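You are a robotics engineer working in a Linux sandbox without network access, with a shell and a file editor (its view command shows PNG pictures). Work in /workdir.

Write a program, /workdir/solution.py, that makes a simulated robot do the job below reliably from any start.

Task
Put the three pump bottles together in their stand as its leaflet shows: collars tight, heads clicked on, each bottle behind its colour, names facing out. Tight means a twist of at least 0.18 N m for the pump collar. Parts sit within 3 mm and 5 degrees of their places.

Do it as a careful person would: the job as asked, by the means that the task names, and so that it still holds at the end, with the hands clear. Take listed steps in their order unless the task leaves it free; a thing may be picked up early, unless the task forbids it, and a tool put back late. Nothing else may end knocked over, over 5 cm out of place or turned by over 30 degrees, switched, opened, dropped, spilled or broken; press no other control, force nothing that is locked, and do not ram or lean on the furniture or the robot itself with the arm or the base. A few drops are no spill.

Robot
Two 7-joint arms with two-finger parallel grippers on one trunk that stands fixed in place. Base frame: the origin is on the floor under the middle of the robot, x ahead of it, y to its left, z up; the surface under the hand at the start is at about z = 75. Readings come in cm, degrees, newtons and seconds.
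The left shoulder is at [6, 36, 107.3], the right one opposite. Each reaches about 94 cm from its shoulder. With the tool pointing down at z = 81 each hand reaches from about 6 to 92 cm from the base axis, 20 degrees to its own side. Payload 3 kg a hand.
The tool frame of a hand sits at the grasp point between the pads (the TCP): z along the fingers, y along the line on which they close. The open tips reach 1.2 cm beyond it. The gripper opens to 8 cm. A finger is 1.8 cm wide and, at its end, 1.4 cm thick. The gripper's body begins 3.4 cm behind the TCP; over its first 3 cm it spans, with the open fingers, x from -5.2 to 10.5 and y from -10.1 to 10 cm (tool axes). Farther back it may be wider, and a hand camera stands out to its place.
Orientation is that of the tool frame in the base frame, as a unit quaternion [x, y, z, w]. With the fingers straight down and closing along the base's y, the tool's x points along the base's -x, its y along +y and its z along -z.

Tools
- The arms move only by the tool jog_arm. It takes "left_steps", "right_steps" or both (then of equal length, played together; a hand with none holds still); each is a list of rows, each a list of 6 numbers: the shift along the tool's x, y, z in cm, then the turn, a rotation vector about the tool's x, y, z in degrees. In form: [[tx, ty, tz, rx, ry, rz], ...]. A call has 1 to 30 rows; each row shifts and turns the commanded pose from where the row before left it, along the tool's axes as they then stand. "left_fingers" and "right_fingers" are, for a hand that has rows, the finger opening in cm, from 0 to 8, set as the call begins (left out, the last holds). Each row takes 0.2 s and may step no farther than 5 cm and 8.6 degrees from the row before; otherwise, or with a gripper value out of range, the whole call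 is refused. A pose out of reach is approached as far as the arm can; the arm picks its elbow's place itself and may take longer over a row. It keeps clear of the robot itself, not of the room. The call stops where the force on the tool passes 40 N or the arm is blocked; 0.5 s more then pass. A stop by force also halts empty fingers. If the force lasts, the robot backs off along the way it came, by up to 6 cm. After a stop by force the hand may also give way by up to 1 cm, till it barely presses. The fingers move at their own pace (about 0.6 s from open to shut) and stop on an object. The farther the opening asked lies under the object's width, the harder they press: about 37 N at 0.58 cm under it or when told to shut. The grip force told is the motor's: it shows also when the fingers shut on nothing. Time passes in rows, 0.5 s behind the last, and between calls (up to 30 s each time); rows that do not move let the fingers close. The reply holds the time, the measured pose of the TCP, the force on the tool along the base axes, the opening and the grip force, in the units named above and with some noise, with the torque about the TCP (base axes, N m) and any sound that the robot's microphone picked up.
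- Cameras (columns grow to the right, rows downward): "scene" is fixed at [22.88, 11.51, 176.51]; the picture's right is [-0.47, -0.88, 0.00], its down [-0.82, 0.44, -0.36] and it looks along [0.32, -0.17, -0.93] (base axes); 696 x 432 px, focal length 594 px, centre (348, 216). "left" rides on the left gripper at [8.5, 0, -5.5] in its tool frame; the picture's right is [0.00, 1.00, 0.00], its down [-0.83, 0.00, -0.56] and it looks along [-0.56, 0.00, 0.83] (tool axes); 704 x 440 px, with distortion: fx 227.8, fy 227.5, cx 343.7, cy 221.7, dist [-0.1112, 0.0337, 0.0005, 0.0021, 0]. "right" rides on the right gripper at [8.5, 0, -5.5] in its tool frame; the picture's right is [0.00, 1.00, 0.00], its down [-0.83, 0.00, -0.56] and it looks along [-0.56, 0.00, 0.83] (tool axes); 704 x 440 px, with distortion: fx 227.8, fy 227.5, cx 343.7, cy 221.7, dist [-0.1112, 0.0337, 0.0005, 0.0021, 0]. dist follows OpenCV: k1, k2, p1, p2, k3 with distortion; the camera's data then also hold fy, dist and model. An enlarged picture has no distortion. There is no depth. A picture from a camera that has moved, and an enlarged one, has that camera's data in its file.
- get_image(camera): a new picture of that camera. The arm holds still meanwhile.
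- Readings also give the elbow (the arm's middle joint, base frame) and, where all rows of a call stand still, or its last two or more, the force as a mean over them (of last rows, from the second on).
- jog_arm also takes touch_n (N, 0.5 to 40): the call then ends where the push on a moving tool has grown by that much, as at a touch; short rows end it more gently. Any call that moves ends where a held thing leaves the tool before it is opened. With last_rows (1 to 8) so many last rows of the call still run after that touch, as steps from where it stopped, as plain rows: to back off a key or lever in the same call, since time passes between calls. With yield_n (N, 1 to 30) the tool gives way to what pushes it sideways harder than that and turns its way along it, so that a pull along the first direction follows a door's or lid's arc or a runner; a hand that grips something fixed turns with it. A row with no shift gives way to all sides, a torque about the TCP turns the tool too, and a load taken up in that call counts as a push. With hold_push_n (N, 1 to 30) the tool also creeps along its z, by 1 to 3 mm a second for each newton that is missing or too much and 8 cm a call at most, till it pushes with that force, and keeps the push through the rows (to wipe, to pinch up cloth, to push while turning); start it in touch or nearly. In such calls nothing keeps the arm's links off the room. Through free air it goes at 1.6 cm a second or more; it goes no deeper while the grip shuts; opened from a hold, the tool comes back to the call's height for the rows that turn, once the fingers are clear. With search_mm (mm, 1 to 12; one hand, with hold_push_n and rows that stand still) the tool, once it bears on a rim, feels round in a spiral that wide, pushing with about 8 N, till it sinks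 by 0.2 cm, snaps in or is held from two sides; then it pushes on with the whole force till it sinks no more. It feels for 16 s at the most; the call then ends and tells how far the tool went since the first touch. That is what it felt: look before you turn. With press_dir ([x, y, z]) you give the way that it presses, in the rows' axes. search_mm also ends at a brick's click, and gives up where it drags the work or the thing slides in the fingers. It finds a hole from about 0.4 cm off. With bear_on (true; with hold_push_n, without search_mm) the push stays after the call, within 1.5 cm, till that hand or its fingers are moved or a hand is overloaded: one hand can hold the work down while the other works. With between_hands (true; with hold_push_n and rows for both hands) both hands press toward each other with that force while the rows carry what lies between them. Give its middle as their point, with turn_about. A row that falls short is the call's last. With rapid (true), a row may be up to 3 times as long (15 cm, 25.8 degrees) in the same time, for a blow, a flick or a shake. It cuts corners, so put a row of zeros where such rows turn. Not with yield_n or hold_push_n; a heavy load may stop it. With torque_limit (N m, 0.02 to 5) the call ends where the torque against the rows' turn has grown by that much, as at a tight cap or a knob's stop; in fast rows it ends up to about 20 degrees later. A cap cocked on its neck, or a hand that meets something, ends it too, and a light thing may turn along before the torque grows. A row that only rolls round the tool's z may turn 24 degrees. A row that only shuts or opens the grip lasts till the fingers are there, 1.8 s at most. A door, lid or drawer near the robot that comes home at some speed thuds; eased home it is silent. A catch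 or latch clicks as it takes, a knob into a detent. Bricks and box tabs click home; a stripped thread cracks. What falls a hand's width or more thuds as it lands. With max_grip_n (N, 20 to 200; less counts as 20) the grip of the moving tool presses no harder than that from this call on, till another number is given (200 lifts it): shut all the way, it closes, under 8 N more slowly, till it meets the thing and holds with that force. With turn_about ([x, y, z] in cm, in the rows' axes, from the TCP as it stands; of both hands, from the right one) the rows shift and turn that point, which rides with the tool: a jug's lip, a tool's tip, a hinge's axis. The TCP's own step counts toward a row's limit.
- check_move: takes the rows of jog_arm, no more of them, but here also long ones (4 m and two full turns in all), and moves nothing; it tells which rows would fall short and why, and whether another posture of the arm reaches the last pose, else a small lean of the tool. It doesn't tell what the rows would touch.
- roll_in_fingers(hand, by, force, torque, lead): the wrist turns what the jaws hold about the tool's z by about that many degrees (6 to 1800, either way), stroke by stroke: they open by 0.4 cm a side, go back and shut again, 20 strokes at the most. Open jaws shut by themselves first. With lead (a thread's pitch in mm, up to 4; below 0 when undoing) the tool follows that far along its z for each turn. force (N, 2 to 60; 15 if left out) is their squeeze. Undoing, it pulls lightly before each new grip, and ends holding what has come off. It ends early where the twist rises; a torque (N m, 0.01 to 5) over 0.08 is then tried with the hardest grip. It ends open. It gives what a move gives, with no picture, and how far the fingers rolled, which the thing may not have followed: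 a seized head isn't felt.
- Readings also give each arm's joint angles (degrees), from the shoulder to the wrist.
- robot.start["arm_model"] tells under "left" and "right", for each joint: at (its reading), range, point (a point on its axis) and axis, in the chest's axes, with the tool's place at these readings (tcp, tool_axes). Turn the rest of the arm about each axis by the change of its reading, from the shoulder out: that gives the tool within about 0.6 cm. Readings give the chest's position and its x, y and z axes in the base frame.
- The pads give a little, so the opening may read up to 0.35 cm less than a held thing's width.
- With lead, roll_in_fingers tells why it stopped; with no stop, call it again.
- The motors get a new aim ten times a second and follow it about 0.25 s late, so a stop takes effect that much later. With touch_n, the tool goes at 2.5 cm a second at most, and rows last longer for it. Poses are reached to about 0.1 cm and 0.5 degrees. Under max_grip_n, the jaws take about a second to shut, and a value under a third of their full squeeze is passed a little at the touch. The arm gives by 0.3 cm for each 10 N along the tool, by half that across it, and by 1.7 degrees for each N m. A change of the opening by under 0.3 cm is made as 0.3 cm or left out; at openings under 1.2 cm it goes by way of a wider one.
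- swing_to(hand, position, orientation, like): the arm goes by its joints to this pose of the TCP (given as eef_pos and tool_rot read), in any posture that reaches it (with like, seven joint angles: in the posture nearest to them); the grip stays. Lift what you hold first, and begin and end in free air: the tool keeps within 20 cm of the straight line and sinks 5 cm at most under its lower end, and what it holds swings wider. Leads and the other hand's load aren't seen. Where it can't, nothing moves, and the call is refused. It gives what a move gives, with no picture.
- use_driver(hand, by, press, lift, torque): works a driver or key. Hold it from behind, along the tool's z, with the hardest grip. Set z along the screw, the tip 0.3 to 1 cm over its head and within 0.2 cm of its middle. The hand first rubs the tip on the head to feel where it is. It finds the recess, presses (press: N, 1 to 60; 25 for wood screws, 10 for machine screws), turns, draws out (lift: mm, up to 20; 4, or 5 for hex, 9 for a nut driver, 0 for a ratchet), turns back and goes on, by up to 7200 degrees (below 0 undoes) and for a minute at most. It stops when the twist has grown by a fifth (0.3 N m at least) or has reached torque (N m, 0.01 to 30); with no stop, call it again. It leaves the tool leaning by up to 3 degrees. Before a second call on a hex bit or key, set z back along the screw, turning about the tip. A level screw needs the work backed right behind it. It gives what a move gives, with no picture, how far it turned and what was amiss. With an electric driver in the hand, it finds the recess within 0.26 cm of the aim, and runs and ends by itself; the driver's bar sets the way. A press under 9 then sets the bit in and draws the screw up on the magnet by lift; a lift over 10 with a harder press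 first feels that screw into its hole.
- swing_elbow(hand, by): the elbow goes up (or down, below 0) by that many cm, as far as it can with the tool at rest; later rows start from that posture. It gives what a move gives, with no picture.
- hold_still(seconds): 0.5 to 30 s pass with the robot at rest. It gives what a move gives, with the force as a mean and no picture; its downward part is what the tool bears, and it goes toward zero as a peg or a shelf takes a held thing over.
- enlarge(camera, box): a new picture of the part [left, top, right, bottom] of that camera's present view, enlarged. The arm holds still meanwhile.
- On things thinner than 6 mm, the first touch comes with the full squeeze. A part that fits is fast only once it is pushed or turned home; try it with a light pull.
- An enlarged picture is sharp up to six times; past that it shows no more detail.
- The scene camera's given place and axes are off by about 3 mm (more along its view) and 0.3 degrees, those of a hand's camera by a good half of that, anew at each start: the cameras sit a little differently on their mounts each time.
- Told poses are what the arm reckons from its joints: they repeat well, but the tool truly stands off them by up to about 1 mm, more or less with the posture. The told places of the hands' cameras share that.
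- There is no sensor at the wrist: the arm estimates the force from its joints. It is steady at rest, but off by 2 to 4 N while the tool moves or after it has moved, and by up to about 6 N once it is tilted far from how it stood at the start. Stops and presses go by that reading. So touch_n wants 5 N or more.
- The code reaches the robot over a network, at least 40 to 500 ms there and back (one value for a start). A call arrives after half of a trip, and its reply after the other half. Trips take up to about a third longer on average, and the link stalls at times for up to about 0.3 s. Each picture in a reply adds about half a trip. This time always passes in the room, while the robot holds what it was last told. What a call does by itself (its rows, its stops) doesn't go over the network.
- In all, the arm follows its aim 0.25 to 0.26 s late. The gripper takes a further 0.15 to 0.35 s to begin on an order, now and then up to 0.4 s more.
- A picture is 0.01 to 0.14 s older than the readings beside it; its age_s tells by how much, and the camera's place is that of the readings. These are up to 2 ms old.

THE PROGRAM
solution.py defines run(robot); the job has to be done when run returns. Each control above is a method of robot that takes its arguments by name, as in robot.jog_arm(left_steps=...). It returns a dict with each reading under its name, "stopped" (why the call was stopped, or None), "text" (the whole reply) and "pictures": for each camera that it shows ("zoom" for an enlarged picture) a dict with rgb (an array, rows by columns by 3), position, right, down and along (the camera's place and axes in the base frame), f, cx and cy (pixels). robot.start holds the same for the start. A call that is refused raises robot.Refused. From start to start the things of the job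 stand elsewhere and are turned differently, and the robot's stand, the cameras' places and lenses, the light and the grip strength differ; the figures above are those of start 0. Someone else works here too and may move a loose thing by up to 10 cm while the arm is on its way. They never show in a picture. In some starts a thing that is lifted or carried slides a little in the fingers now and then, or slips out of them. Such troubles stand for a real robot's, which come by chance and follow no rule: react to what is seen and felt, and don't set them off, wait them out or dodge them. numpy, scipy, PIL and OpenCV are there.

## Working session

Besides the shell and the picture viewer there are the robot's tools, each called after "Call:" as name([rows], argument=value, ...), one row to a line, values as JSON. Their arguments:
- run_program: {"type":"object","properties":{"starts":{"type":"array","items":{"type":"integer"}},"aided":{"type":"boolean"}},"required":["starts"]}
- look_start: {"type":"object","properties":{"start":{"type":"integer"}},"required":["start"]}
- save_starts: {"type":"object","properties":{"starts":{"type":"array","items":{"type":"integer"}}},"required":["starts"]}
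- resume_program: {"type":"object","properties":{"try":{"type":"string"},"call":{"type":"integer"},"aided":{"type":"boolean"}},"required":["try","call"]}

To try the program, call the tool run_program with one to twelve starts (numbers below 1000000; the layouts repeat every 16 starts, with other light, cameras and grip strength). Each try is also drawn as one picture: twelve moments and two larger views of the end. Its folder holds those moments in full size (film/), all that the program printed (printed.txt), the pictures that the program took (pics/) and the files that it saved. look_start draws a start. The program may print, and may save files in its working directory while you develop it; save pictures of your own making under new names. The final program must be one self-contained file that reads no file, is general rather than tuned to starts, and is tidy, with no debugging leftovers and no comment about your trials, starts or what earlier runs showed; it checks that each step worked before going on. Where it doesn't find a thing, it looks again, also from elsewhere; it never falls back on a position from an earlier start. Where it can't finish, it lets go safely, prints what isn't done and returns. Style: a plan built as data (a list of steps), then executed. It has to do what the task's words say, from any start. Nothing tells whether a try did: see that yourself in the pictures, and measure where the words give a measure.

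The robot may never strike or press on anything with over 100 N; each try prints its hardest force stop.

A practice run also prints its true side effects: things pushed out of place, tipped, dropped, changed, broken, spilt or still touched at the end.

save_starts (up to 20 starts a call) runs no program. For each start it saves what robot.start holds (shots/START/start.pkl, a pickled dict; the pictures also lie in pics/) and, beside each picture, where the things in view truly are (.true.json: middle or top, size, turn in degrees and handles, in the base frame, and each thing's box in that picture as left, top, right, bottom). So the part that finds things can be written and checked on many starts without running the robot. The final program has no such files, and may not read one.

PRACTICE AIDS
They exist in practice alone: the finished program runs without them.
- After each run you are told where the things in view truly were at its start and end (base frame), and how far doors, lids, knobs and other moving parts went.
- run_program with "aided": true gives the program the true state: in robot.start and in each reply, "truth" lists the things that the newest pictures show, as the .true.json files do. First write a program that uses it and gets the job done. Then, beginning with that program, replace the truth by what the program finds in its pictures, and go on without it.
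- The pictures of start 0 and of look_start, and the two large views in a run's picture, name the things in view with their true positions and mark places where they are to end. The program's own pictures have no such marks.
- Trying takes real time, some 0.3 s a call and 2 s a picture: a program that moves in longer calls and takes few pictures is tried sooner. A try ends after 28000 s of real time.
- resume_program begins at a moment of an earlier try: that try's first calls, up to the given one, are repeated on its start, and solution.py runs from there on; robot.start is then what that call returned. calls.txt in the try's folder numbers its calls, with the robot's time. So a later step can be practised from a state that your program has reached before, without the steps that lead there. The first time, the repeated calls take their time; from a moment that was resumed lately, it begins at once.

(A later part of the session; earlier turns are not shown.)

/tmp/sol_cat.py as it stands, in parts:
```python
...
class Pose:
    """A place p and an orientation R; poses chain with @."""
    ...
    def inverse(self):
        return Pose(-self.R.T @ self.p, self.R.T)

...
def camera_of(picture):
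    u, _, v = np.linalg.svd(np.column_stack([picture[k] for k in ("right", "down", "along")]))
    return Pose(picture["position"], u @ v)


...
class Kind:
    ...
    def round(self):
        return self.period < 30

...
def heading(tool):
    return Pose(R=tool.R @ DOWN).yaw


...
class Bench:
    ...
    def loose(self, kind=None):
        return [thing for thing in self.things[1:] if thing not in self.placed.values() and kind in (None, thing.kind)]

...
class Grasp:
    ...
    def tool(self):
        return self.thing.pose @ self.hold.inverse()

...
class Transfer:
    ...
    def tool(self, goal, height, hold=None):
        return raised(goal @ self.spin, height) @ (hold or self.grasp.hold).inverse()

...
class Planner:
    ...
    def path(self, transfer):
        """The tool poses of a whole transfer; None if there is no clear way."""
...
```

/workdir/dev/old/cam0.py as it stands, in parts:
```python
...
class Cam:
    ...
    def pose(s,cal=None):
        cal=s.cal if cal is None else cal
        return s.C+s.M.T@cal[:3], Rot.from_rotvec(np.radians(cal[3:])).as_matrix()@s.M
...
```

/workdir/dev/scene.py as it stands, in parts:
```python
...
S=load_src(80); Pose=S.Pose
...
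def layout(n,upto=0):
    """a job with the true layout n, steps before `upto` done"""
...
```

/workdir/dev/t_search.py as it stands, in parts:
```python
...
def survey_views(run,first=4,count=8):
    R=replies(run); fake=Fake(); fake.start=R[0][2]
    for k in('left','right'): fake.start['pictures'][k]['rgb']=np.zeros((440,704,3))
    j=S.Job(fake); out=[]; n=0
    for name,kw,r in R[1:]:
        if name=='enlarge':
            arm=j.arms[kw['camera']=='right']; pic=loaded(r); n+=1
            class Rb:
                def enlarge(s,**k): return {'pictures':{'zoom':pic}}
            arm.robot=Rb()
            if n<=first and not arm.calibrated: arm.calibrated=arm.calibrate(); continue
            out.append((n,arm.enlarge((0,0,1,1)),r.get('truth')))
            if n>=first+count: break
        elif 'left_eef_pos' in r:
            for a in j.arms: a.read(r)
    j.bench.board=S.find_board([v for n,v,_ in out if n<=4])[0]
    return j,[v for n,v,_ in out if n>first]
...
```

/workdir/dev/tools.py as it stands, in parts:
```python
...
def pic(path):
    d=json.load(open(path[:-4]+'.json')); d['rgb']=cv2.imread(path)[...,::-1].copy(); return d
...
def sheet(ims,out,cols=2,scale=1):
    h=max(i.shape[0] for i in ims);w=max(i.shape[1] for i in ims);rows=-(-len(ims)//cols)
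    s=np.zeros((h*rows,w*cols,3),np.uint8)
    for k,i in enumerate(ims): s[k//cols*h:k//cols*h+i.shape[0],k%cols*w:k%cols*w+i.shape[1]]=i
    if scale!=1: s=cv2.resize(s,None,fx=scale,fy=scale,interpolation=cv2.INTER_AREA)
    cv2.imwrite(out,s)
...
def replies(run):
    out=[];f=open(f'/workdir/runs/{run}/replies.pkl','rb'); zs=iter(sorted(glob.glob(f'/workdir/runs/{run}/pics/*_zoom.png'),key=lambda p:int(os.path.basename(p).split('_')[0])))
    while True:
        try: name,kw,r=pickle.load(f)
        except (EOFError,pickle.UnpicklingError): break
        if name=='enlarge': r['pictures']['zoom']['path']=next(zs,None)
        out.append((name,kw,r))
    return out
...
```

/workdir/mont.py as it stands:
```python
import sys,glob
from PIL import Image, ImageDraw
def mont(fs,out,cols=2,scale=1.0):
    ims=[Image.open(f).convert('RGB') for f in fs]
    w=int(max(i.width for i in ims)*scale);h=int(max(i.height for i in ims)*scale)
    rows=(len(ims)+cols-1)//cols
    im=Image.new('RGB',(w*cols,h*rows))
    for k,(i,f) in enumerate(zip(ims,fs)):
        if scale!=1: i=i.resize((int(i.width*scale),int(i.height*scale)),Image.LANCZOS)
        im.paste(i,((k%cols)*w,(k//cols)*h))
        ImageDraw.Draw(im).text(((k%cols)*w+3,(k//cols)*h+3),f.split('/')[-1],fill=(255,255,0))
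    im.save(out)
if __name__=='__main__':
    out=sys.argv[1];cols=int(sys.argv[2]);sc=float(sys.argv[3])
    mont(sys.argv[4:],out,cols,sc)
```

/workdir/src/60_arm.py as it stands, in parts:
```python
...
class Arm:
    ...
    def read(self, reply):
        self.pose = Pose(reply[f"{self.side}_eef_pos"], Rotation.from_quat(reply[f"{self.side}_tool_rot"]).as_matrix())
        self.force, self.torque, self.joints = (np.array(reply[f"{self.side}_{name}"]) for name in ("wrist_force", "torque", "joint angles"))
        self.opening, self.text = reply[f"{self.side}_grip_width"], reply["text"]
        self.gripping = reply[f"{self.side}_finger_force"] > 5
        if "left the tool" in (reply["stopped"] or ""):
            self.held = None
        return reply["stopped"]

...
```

View /workdir/runs/025_start84/film.png

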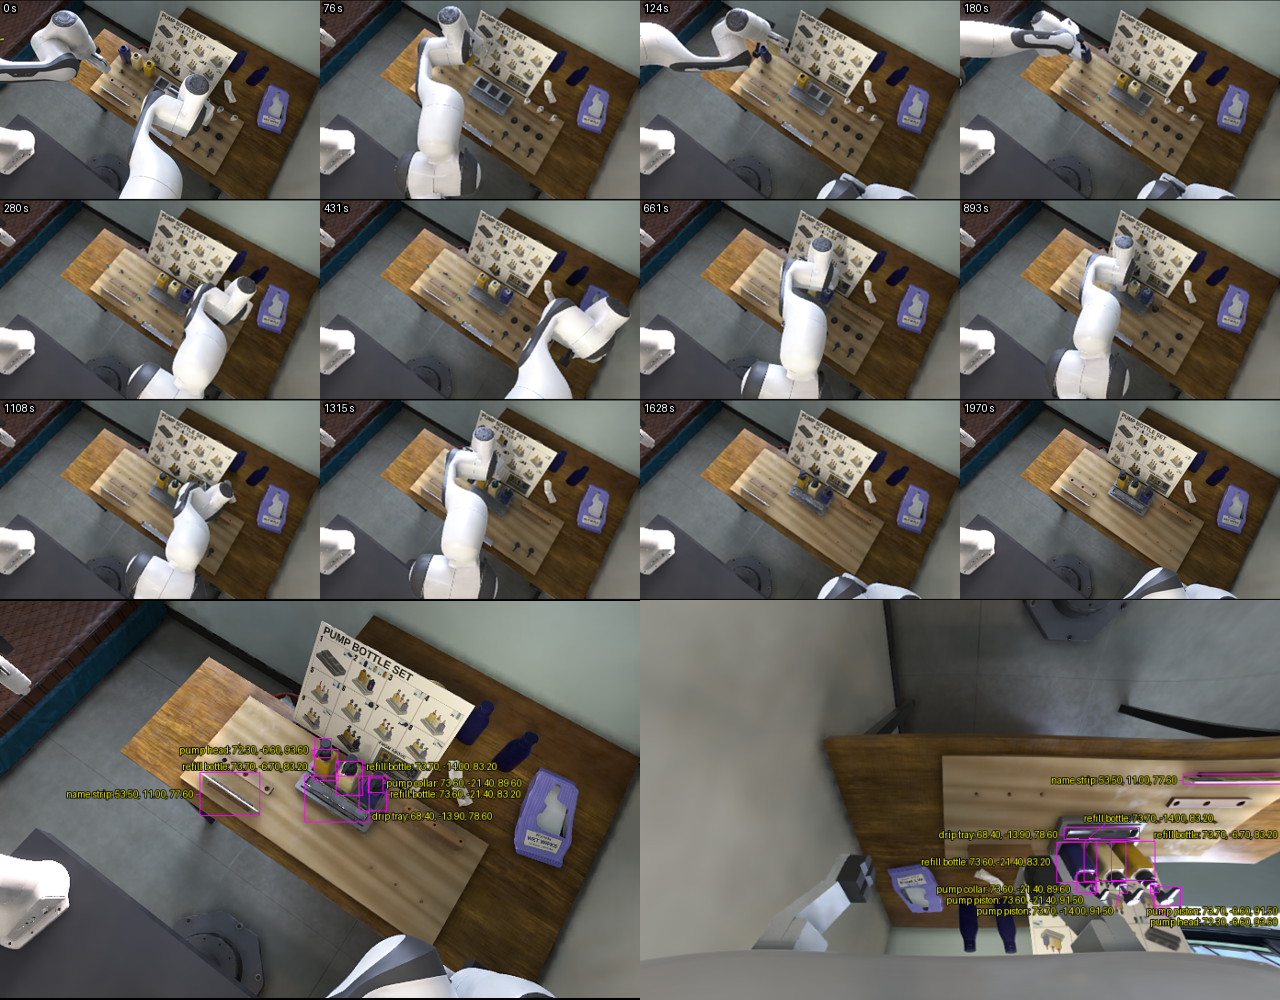

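```bash
cd /workdir && cat dev/scene.py | head -70; cat dev/tools.py | head -40; ls shots shots/0
```

```text
import sys,pickle; sys.path.insert(0,'/workdir/dev')
from tools import *
S=load_src(80); Pose=S.Pose
class Fake:
    class Refused(Exception): pass
    def __init__(s):
        s.start=pickle.load(open('/workdir/runs/022_start32/replies.pkl','rb'))[2]
        for k in('left','right'): s.start['pictures'][k]['rgb']=np.zeros((440,704,3))
    def check_move(s,**k): return {'text':''}
def job0():
    j=S.Job(Fake())
    for a in j.arms: a.aim=a.pose=a.rest; a.opening=8.0
    return j
def synth(bx,by,upto,loose=()):
    j=job0(); b=j.bench; b.board=Pose((bx,by,76.2)); b.stand.pose=b.board@Pose((8.26,0,0))
    for st in S.PLAN[:upto]:
        t=b.loose(st.kind)[0]; t.pose=b.seat(st); b.placed[st]=t
    for kind,pose in loose:
        next(t for t in b.loose(kind) if not t.pose).pose=pose
    return j
def states(run):
    out=[];h=open(f'/workdir/runs/{run}/states.pkl','rb')
    while True:
        try: out.append(pickle.load(h))
        except Exception: return out
def P(x): return None if x is None else Pose(*x)
def from_state(st):
    j=job0(); b=j.bench; b.board=P(st['board'])
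    for t,p in zip(b.things,st['things']): t.pose=P(p)
    b.placed={S.PLAN[k]:b.things[v] for k,v in st['placed'].items()}
    for a,(aim,o,q) in zip(j.arms,st['arms']): a.aim=a.pose=P(aim); a.opening=o; a.joints=q
    return j
def at(x,y,z=76.2,yaw=0): return Pose((x,y,z),S.turn(S.Z,yaw))
def why(j,thing,step):
    pl=j.planner; goal=j.bench.seat(step)
    for arm in j.arms:
        for g in thing.kind.grips:
            if g.cost>=3: continue
            pk=pl.ranked(arm,g,thing.kind.likenesses(thing.pose)); pt=pl.ranked(arm,g,thing.kind.likenesses(goal))
            gr=pl.grasps(arm,thing,g) if pk else []; rl=list(S.islice(pl.releases(arm,thing,g,goal,step.rim,max(step.fall,step.stop)),2)) if pt else []
            print(arm.side,'cost %.1f'%g.cost,g.tool.p.round(1),'picks',[round(c,1) for c,_ in pk[:2]],'puts',[round(c,1) for c,_ in pt[:2]],'grasps',len(gr),'releases',[round(h,1) for _,h in rl])
import json
def truth(n):
    d=json.load(open(f'/workdir/shots/{n%16}/pics/000_scene.true.json')); return d['things']
def layout(n,upto=0):
    """a job with the true layout n, steps before `upto` done"""
    T=truth(n); ch=[t for t in T if t['name']=='pump chamber']; c=np.mean([t['centre'] for t in ch],0)
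    bx,by=c[0]-10.5,c[1]+25; loose=[]; bott=[S.AMBER,S.CREAM,S.BLUE]
    K={'pump chamber':S.CHAMBER_KIND,'pump spring':S.SPRING_KIND,'pump piston':S.PISTON_KIND,'drip tray':S.TRAY_KIND,'name strip':S.STRIP_KIND}
    for t in T:
        k=bott.pop(0) if t['name']=='refill bottle' else K.get(t['name'])
        if k:
            R=S.turn(S.Z,t['yaw']+90)@S.turn(S.Y,t['tilt']); loose.append((k,Pose(np.array(t['centre'])-R@k.shape.middle,R)))
    for i in(-1,0,1):
        loose+=[(S.COLLAR_KIND,at(bx+1.5,by-25+7.5*i)),(S.HEAD_KIND,at(bx-7,by-25+7.5*i))]
    used=[st.kind for st in S.PLAN[:upto]]; keep=[]
    for k,p in loose:
        if k in used: used.remove(k)
        else: keep.append((k,p))
    return synth(bx,by,upto,keep)
import json,glob,os,sys
import numpy as np, cv2
np.set_printoptions(precision=3, suppress=True, linewidth=170)
def load_src(upto=99):
    g={'__name__':'sol'}
    import types; m=types.ModuleType('sol'); sys.modules['sol']=m
    src=''.join(open(f).read() for f in sorted(glob.glob('/workdir/src/*.py')) if int(os.path.basename(f)[:2])<=upto)
    open('/tmp/sol_cat.py','w').write(src)
    m.trace=m.sketch=m.compare=lambda *a:None
    exec(compile(src,'/tmp/sol_cat.py','exec'),m.__dict__); return m
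def pic(path):
    d=json.load(open(path[:-4]+'.json')); d['rgb']=cv2.imread(path)[...,::-1].copy(); return d
def draw(S,view,items,gain=1.0,up=1):
    im=np.clip(view.rgb[...,::-1]*gain,0,255).astype(np.uint8).copy()
    if up!=1: im=cv2.resize(im,None,fx=up,fy=up,interpolation=cv2.INTER_CUBIC)
    for shape,pose in items:
        e=S.edges_of(shape,pose,view)
        for p,o in zip(e.pixels,e.outline):
            cv2.circle(im,tuple((((p+.5)*up-.5)*16).round().astype(int)),14,(0,0,255) if o else (0,255,0),-1,cv2.LINE_AA,4)
    return im
def sheet(ims,out,cols=2,scale=1):
    h=max(i.shape[0] for i in ims);w=max(i.shape[1] for i in ims);rows=-(-len(ims)//cols)
    s=np.zeros((h*rows,w*cols,3),np.uint8)
    for k,i in enumerate(ims): s[k//cols*h:k//cols*h+i.shape[0],k%cols*w:k%cols*w+i.shape[1]]=i
    if scale!=1: s=cv2.resize(s,None,fx=scale,fy=scale,interpolation=cv2.INTER_AREA)
    cv2.imwrite(out,s)
import pickle
def replies(run):
    out=[];f=open(f'/workdir/runs/{run}/replies.pkl','rb'); zs=iter(sorted(glob.glob(f'/workdir/runs/{run}/pics/*_zoom.png'),key=lambda p:int(os.path.basename(p).split('_')[0])))
    while True:
        try: name,kw,r=pickle.load(f)
        except (EOFError,pickle.UnpicklingError): break
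        if name=='enlarge': r['pictures']['zoom']['path']=next(zs,None)
        out.append((name,kw,r))
    return out
def loaded(r):
    z=dict(r['pictures']['zoom']); z['rgb']=cv2.imread(z['path'])[...,::-1].copy(); return z
shots:
0
1
10
11
12
13
14
15
2
3
4
5
6
7
8
9

shots/0:
pics
start.pkl
```

```bash
cd /workdir && cat > /tmp/wall.py <<'E'
from scene import *
ims=[]
for n in (0,2,3,4,7,10,13,15):
    j=layout(n); b=j.bench.board
    p=pic(f'/workdir/shots/{n}/pics/000_right.png'); cam=S.camera_of(p); im=p['rgb'][...,::-1].copy()
    def pr(P):
        l=cam.inverse()(P); f=l[:,:2]/l[:,2:]; s=(f**2).sum(1,keepdims=True); k1,k2=p['dist'][:2]
        return f*(1+k1*s+k2*s*s)*p['f']+(p['cx'],p['cy'])
    for y,c in((-55,(0,255,0)),(-65,(0,0,255)),(-75,(255,0,0))):
        for q in pr(b(np.array([[x,y,-1.2] for x in range(-21,40,2)]))): cv2.circle(im,tuple(q.round().astype(int)),1,c,-1)
    cv2.putText(im,f'{n} {b.p.round(0)}',(5,20),0,.6,(0,255,255),2); ims.append(im[:,250:])
sheet(ims,'/workdir/v/a.png',4,0.8)
E
./py /tmp/wall.py
```

```text
(no output)
```

View /workdir/v/a.png

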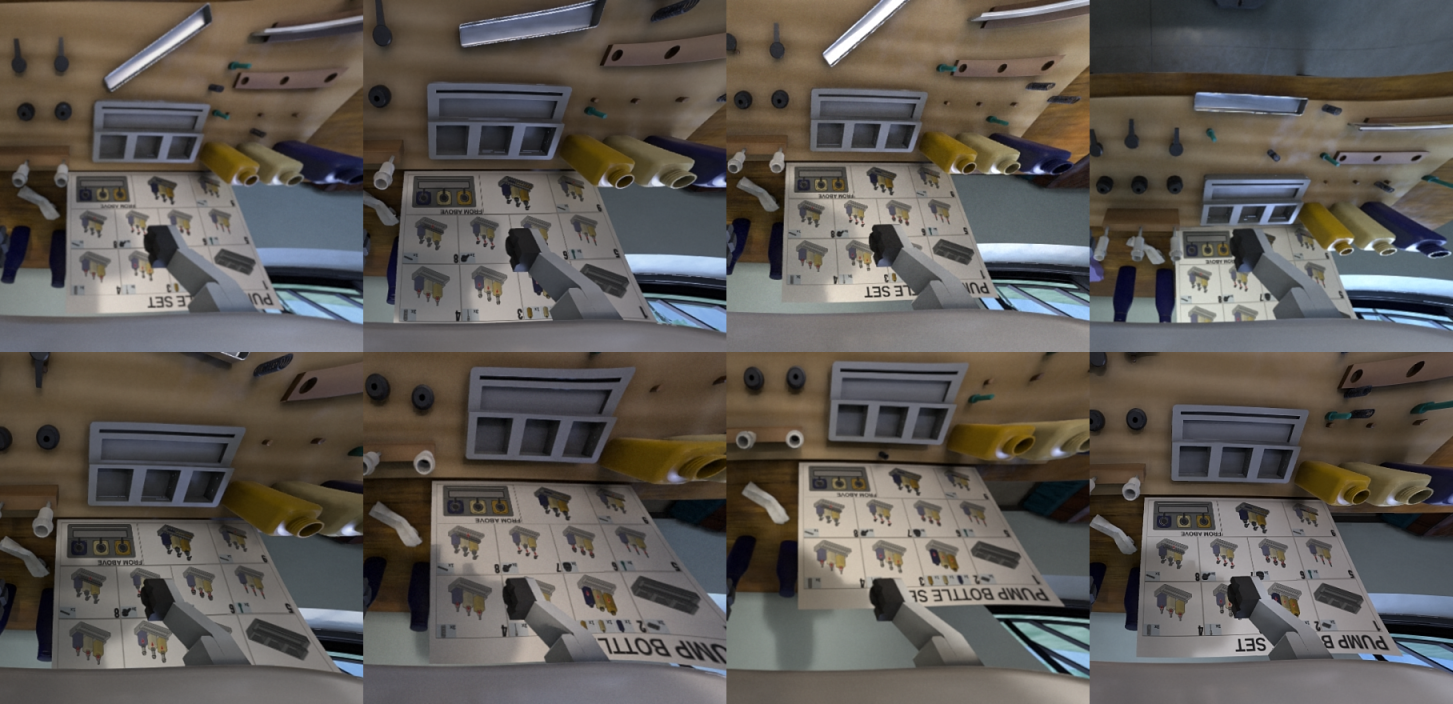

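```bash
cd /workdir && sed -i 's/im\[:,250:\]/im[:,:360]/; s/(0,2,3,4,7,10,13,15)/(0,4,10,15)/; s/,4,0.8)/,4,1.0)/' /tmp/wall.py && ./py /tmp/wall.py
```

```text
(no output)
```

View /workdir/v/a.png

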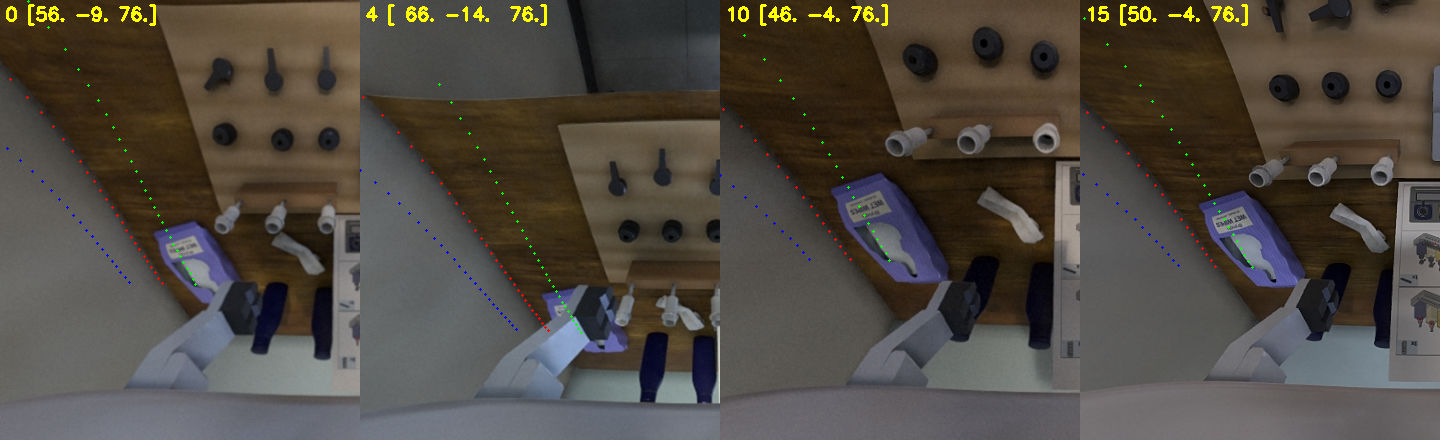

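```bash
cd /workdir && sed -n 686,700p runs/025_start86/log.txt | cut -c1-230; cat > /tmp/ext.py <<'E'
from scene import *
for n in range(16):
    j=layout(n); b=j.bench.board
    print(n,b.p[:2].round(0),[(t.kind.name[:4],b.inverse()(t.middle)[:2].round(1).tolist(),round(t.pose.lean)) for t in j.bench.loose() if t.pose and (np.any(np.abs(b.inverse()(t.middle))[:2]>(15,36)) )])
E
./py /tmp/ext.py; grep -h "is not where it was" runs/02[2-5]*/log.txt | sed -E 's/.*TROUBLE //' | sort | uniq -c | sort -rn | head
```

```text
[1398 p243 1832s] route left [[66.0, 10.2, 85.1]] 90
[1402 p245 1835s] hold name strip kept [ 0.01  0.01 -0.  ] 0.09 slid [0.   0.   0.01] 0.19 [0.99 0.99] [vs truth [-0.04 -0.08  0.05] yaw 0 tilt 0]
[1402 p245 1835s] relocated stand <[73.71  0.85 76.23] yaw -0.1 lean 0.2> moved [-0.02  0.01 -0.02] 0 0.94 
[1406 p245 1842s] settled 2 [ 0.01  0.01 -0.03] 0.30
[1407 p245 1844s] stop left stopped in row 9 (left hand): the force on the tool changed by as much as was asked; the c [66.08 10.15 81.74] for [66.12 10.18 81.15] [ 2.1 -1.2  1.8]
[1407 p245 1844s] inserted name strip height 0.46 end 0.00 [ 2.1 -1.2  1.8] [vs truth [ 0.05 -0.06 -0.01] yaw 0 tilt 1]
[1408 p245 1846s] TROUBLE put in the name strip the name strip would not go in
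[1408 p245 1846s] STEP put in the name strip
[1408 p245 1846s] route left [[66.1, 10.2, 88.7], [53.5, 35.2, 88.7], [53.5, 35.2, 82.7]] 90
[1412 p246 1850s] hold name strip kept [-0.   -0.04 -0.  ] 0.19 slid [-0.01 -0.02 -0.  ] 0.40 [0.99 0.99] [vs truth [ 0.01 -0.07  0.06] yaw 0 tilt 0]
[1417 p246 1856s] settled 3 [-0.06  0.01  0.03] 0.20
[1418 p246 1858s] stop left stopped in row 4 (left hand): the force on the tool passed its limit at 40 N (the readings [53.51 35.13 79.68] for [53.46 35.18 79.56] [0.7 0.1 0.1]
[1418 p246 1858s] route left [[53.5, 35.1, 83.7], [51.9, 10.3, 83.7], [51.9, 10.3, 82.7]] 90
[1422 p247 1863s] hold name strip kept [0.01 0.02 0.  ] 0.21 slid [-0.65  0.    0.29] 4.28 [0.99 0.99] [vs truth [ 0.07 -0.12  0.04] yaw 0 tilt 0]
[1427 p247 1869s] settled 3 [-0.04  0.09 -0.12] 0.50
0 [56. -9.] []
1 [66. -9.] [('pist', [-16.7, 31.5], 0)]
2 [50. -4.] [('spri', [1.7, 38.6], 0), ('spri', [-10.4, 39.1], 0)]
3 [56. -4.] [('pist', [-17.0, 18.8], 0), ('spri', [0.8, 39.4], 0), ('spri', [-15.6, 13.1], 0)]
4 [ 66. -14.] [('drip', [-15.3, -5.3], 0), ('pist', [0.4, 39.8], 0)]
5 [50.  1.] [('drip', [-15.3, -4.3], 0), ('pist', [-2.2, 36.5], 0), ('spri', [-15.4, 8.2], 0), ('spri', [-5.4, 36.6], 0)]
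6 [66.  1.] [('pist', [3.2, 43.2], 95), ('pist', [-17.0, 13.6], 0), ('spri', [-1.0, 38.9], 0)]
7 [50.  1.] [('pist', [-11.5, 39.5], 0), ('spri', [4.7, 40.9], 0)]
8 [60. -9.] [('pist', [-15.6, 25.7], 0), ('spri', [3.4, 36.8], 0)]
9 [ 56. -14.] [('pist', [3.2, 38.6], 0), ('spri', [-9.1, 40.5], 29)]
10 [46. -4.] [('spri', [-15.5, 1.2], 0), ('spri', [-17.0, 10.2], 0)]
11 [46.  1.] []
12 [50. -4.] [('pist', [-15.4, 27.9], 0), ('spri', [-17.6, 15.5], 90)]
13 [50. -4.] [('pist', [-5.8, 39.5], 0)]
14 [56.  1.] [('blue', [9.4, 36.2], 0), ('drip', [-15.1, -0.2], 0), ('spri', [3.0, 36.4], 0)]
15 [50. -4.] [('drip', [-17.1, -2.6], 26), ('pist', [-15.9, 31.8], 0)]
      4 tighten the collar (left) the collar is not where it was
      2 put in the drip tray the drip tray is not where it was
      1 tighten the collar (right) the blue bottle is not where it was
      1 put in the spring (middle) the chamber is not where it was
      1 put in the spring (left) the spring is not where it was
      1 put in the spring (left) the chamber is not where it was
      1 put in the piston (middle) the chamber is not where it was
      1 click on the head (right) the head is not where it was
```

```bash
cd /workdir && ls dev; cat dev/x_empty.py; grep -E "^\[1(171|16[0-9]|183|196|211|270) " runs/025_start95/log.txt | grep -v route | cut -c1-200; python3 mont.py v/a.png 1 1.0 runs/025_start95/k*_p197_held_drip_tray.jpg runs/025_start95/k*_p197_stand.jpg runs/025_start95/k*_p219_drip_tray.jpg
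```

```text
calls.py
cases.py
ed.py
holds.py
ik.py
lag.py
old
rec.py
scene.py
slides.py
sum.py
t_plan.py
t_search.py
t_search2.py
tools.py
ts.sh
x_empty.py
x_survey.py
_check=Job.check
def _ck(s,step):
    r=_check(s,step)
    if step.kind is CHAMBER_KIND:
        th=s.bench.placed[step]; v=s.peer(margin(th.top[None],2.0),[Z],(17,28)); s.relocate(th,[v],lean=2.0); trace('EMPTY'); holds_spring(th,v)
    return r
Job.check=_ck
[1167 p193 1690s] relocated drip tray <[41.85 -3.96 76.26] yaw -0.6 lean 0.4> moved [0.21 0.05 0.08] 0 0.98 [vs truth [-0.05  0.05  0.11] yaw -1 tilt 0]
[1171 p193 1696s] gripped drip tray 0.24 [ 1.4  1.1 -0.7]
[1183 p197 1713s] hold drip tray kept [-0.28  0.01  0.12] 1.28 slid [-0.31 -0.01  0.42] 0.97 [0.98 0.98] [vs truth [ 0.12 -0.12 -0.03] yaw 180 tilt 1]
[1183 p197 1713s] relocated stand <[58.81 -4.05 76.27] yaw 0.1 lean 0.1> moved [ 0.16 -0.09 -0.08] 0 0.92 
[1196 p201 1728s] hold drip tray kept [-0.07 -0.01  0.05] 0.38 slid [-0.12 -0.02  0.08] 0.55 [0.96 0.96] [vs truth [ 0.06 -0.05 -0.05] yaw 180 tilt 1]
[1196 p201 1728s] relocated stand <[58.78 -4.07 76.23] yaw 0.1 lean 0.1> moved [-0.03 -0.02 -0.04] 0 0.92 
[1211 p205 1744s] hold drip tray kept [-0.03  0.01  0.03] 0.17 slid [-0.02  0.    0.11] 0.20 [0.94 0.94] [vs truth [ 0.05 -0.1  -0.14] yaw 180 tilt 0]
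[1211 p205 1744s] relocated stand <[58.79 -4.08 76.21] yaw 0.0 lean 0.1> moved [ 0.01 -0.01 -0.02] 0 0.92 
[1270 p219 1813s] relocated stand <[58.81 -4.06 76.25] yaw 0.0 lean 0.1> moved [ 0.03 -0.01  0.02] 0 0.96 
[1270 p219 1813s] relocated drip tray <[53.85 -4.06 77.99] yaw 179.8 lean 8.2> moved [0.32 0.01 0.14] 0.75 0.98 [vs truth [ 0.13 -0.15 -0.27] yaw 180 tilt 19]
[1270 p219 1813s] CHECK put in the drip tray <[0.32 0.01 0.14] yaw 179.7 lean 8.1> spin -0.26
[1270 p219 1813s] TROUBLE put in the drip tray the drip tray does not sit in its place
[1270 p219 1813s] STEP put in the drip tray
```

View /workdir/v/a.png

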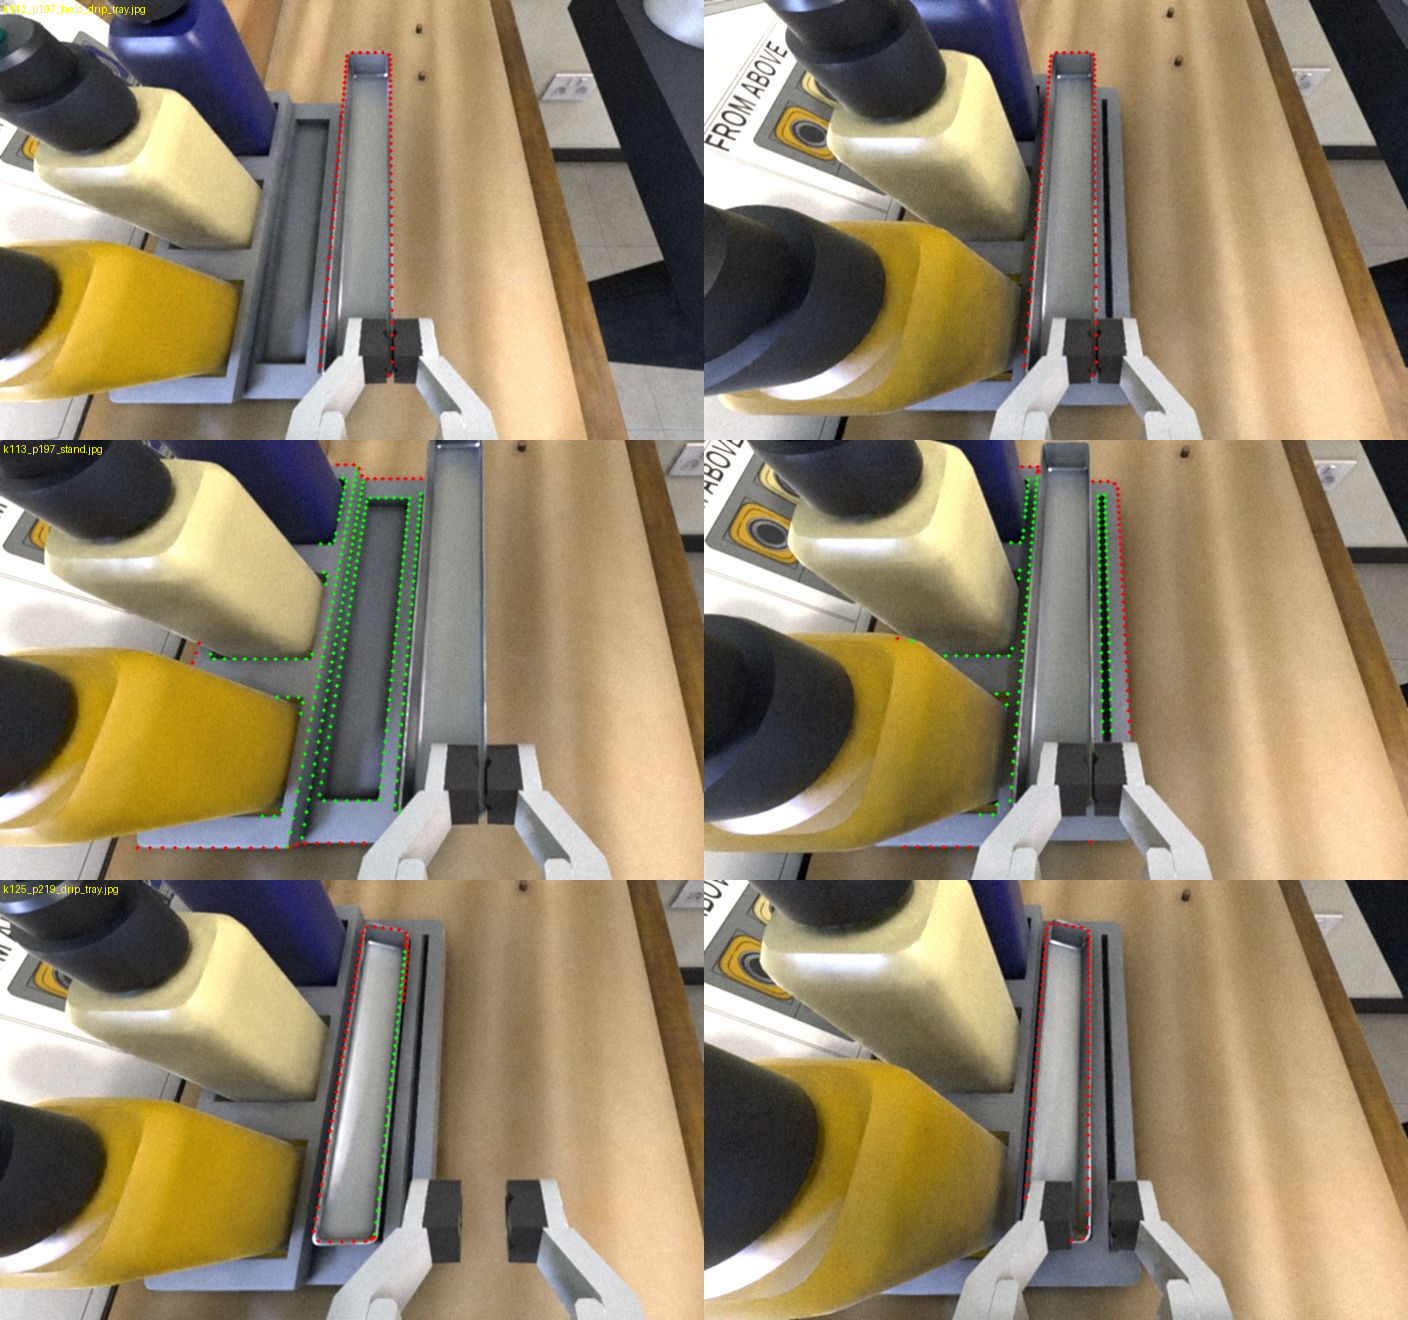

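```bash
cd /workdir && cat > /tmp/th.py <<'E'
from scene import *
from scipy.spatial.transform import Rotation as Ro
for run in sorted(os.listdir('/workdir/runs')):
    if not os.path.exists(f'/workdir/runs/{run}/replies.pkl') or run<'018': continue
    try: R=replies(run)
    except Exception: continue
    acc={}
    for n,k,r in R:
        if not r.get('truth') or 'left_grip_width' not in r: continue
        for side in('left','right'):
            if r[side+'_finger_force']>5 and 0.1<r[side+'_grip_width']<0.4:
                T=Pose(r[side+'_eef_pos'],Ro.from_quat(r[side+'_tool_rot']).as_matrix())
                for t in r['truth']:
                    if t['name'] in('drip tray','name strip') and t['centre'][2]>79.5:
                        l=T.inverse()(t['centre'])
                        if abs(l[1])<(1.8 if t['name']=='drip tray' else .5) and np.linalg.norm(l)<11 and (t['name']=='drip tray')==(r[side+'_grip_width']<.29): acc.setdefault((t['name'],side,round(S.heading(T)/90)),[]).append([*l,r[side+'_grip_width']])
    for k,v in acc.items():
        if len(v)>3: print(run,k,len(v),np.mean(v,0).round(2),np.std(v,0)[1].round(2))
E
./py /tmp/th.py | sort -k2,3 | cut -c1-120; ./py - <<'E'
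from scene import *
for k in (S.TRAY_KIND,S.STRIP_KIND):
    for g in k.grips[:4:3]: print(k.name,g.tool.p,g.tool.inverse()(k.shape.middle))
E
```

```text
024_start72 ('drip tray', 'right', -1) 9 [3.36 1.27 8.2  0.22] 0.03
024_start73 ('drip tray', 'right', -1) 15 [3.48 1.25 8.07 0.24] 0.03
024_start79 ('drip tray', 'right', 1) 8 [ 3.24 -1.26  8.21  0.22] 0.03
025_start81 ('drip tray', 'right', -1) 12 [3.54 1.22 8.13 0.22] 0.02
025_start84 ('drip tray', 'right', -1) 9 [3.52 1.25 8.07 0.23] 0.03
025_start86 ('drip tray', 'right', -1) 8 [3.42 1.3  8.23 0.23] 0.04
025_start88 ('drip tray', 'right', -1) 9 [3.5  1.25 8.16 0.23] 0.02
025_start92 ('drip tray', 'right', -1) 72 [3.47 1.26 7.87 0.23] 0.03
025_start92 ('drip tray', 'right', 1) 5 [3.42 1.26 7.96 0.23] 0.04
025_start95 ('drip tray', 'right', 1) 52 [ 3.35 -1.23  8.16  0.24] 0.03
024_start72 ('name strip', 'left', 1) 8 [ 4.27 -0.01  8.49  0.31] 0.04
024_start73 ('name strip', 'left', 1) 12 [ 4.36 -0.06  8.5   0.32] 0.03
024_start79 ('name strip', 'left', 1) 11 [ 4.29 -0.01  8.43  0.33] 0.03
025_start81 ('name strip', 'left', 1) 9 [ 4.41 -0.01  8.49  0.31] 0.03
025_start86 ('name strip', 'left', 1) 550 [4.33 0.01 8.43 0.32] 0.03
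025_start88 ('name strip', 'left', 1) 81 [3.87 0.05 8.24 0.32] 0.04
025_start92 ('name strip', 'left', 1) 12 [ 4.3  -0.02  8.33  0.3 ] 0.04
drip tray [-1.33   8.725  2.48 ] [ 3.669 -1.33   8.082]
drip tray [-1.33  -8.725  2.48 ] [3.669 1.33  8.082]
name strip [0.    9.317 3.5  ] [ 4.38  -0.     8.487]
name strip [ 0.    -9.317  3.5  ] [4.38  0.    8.487]
```

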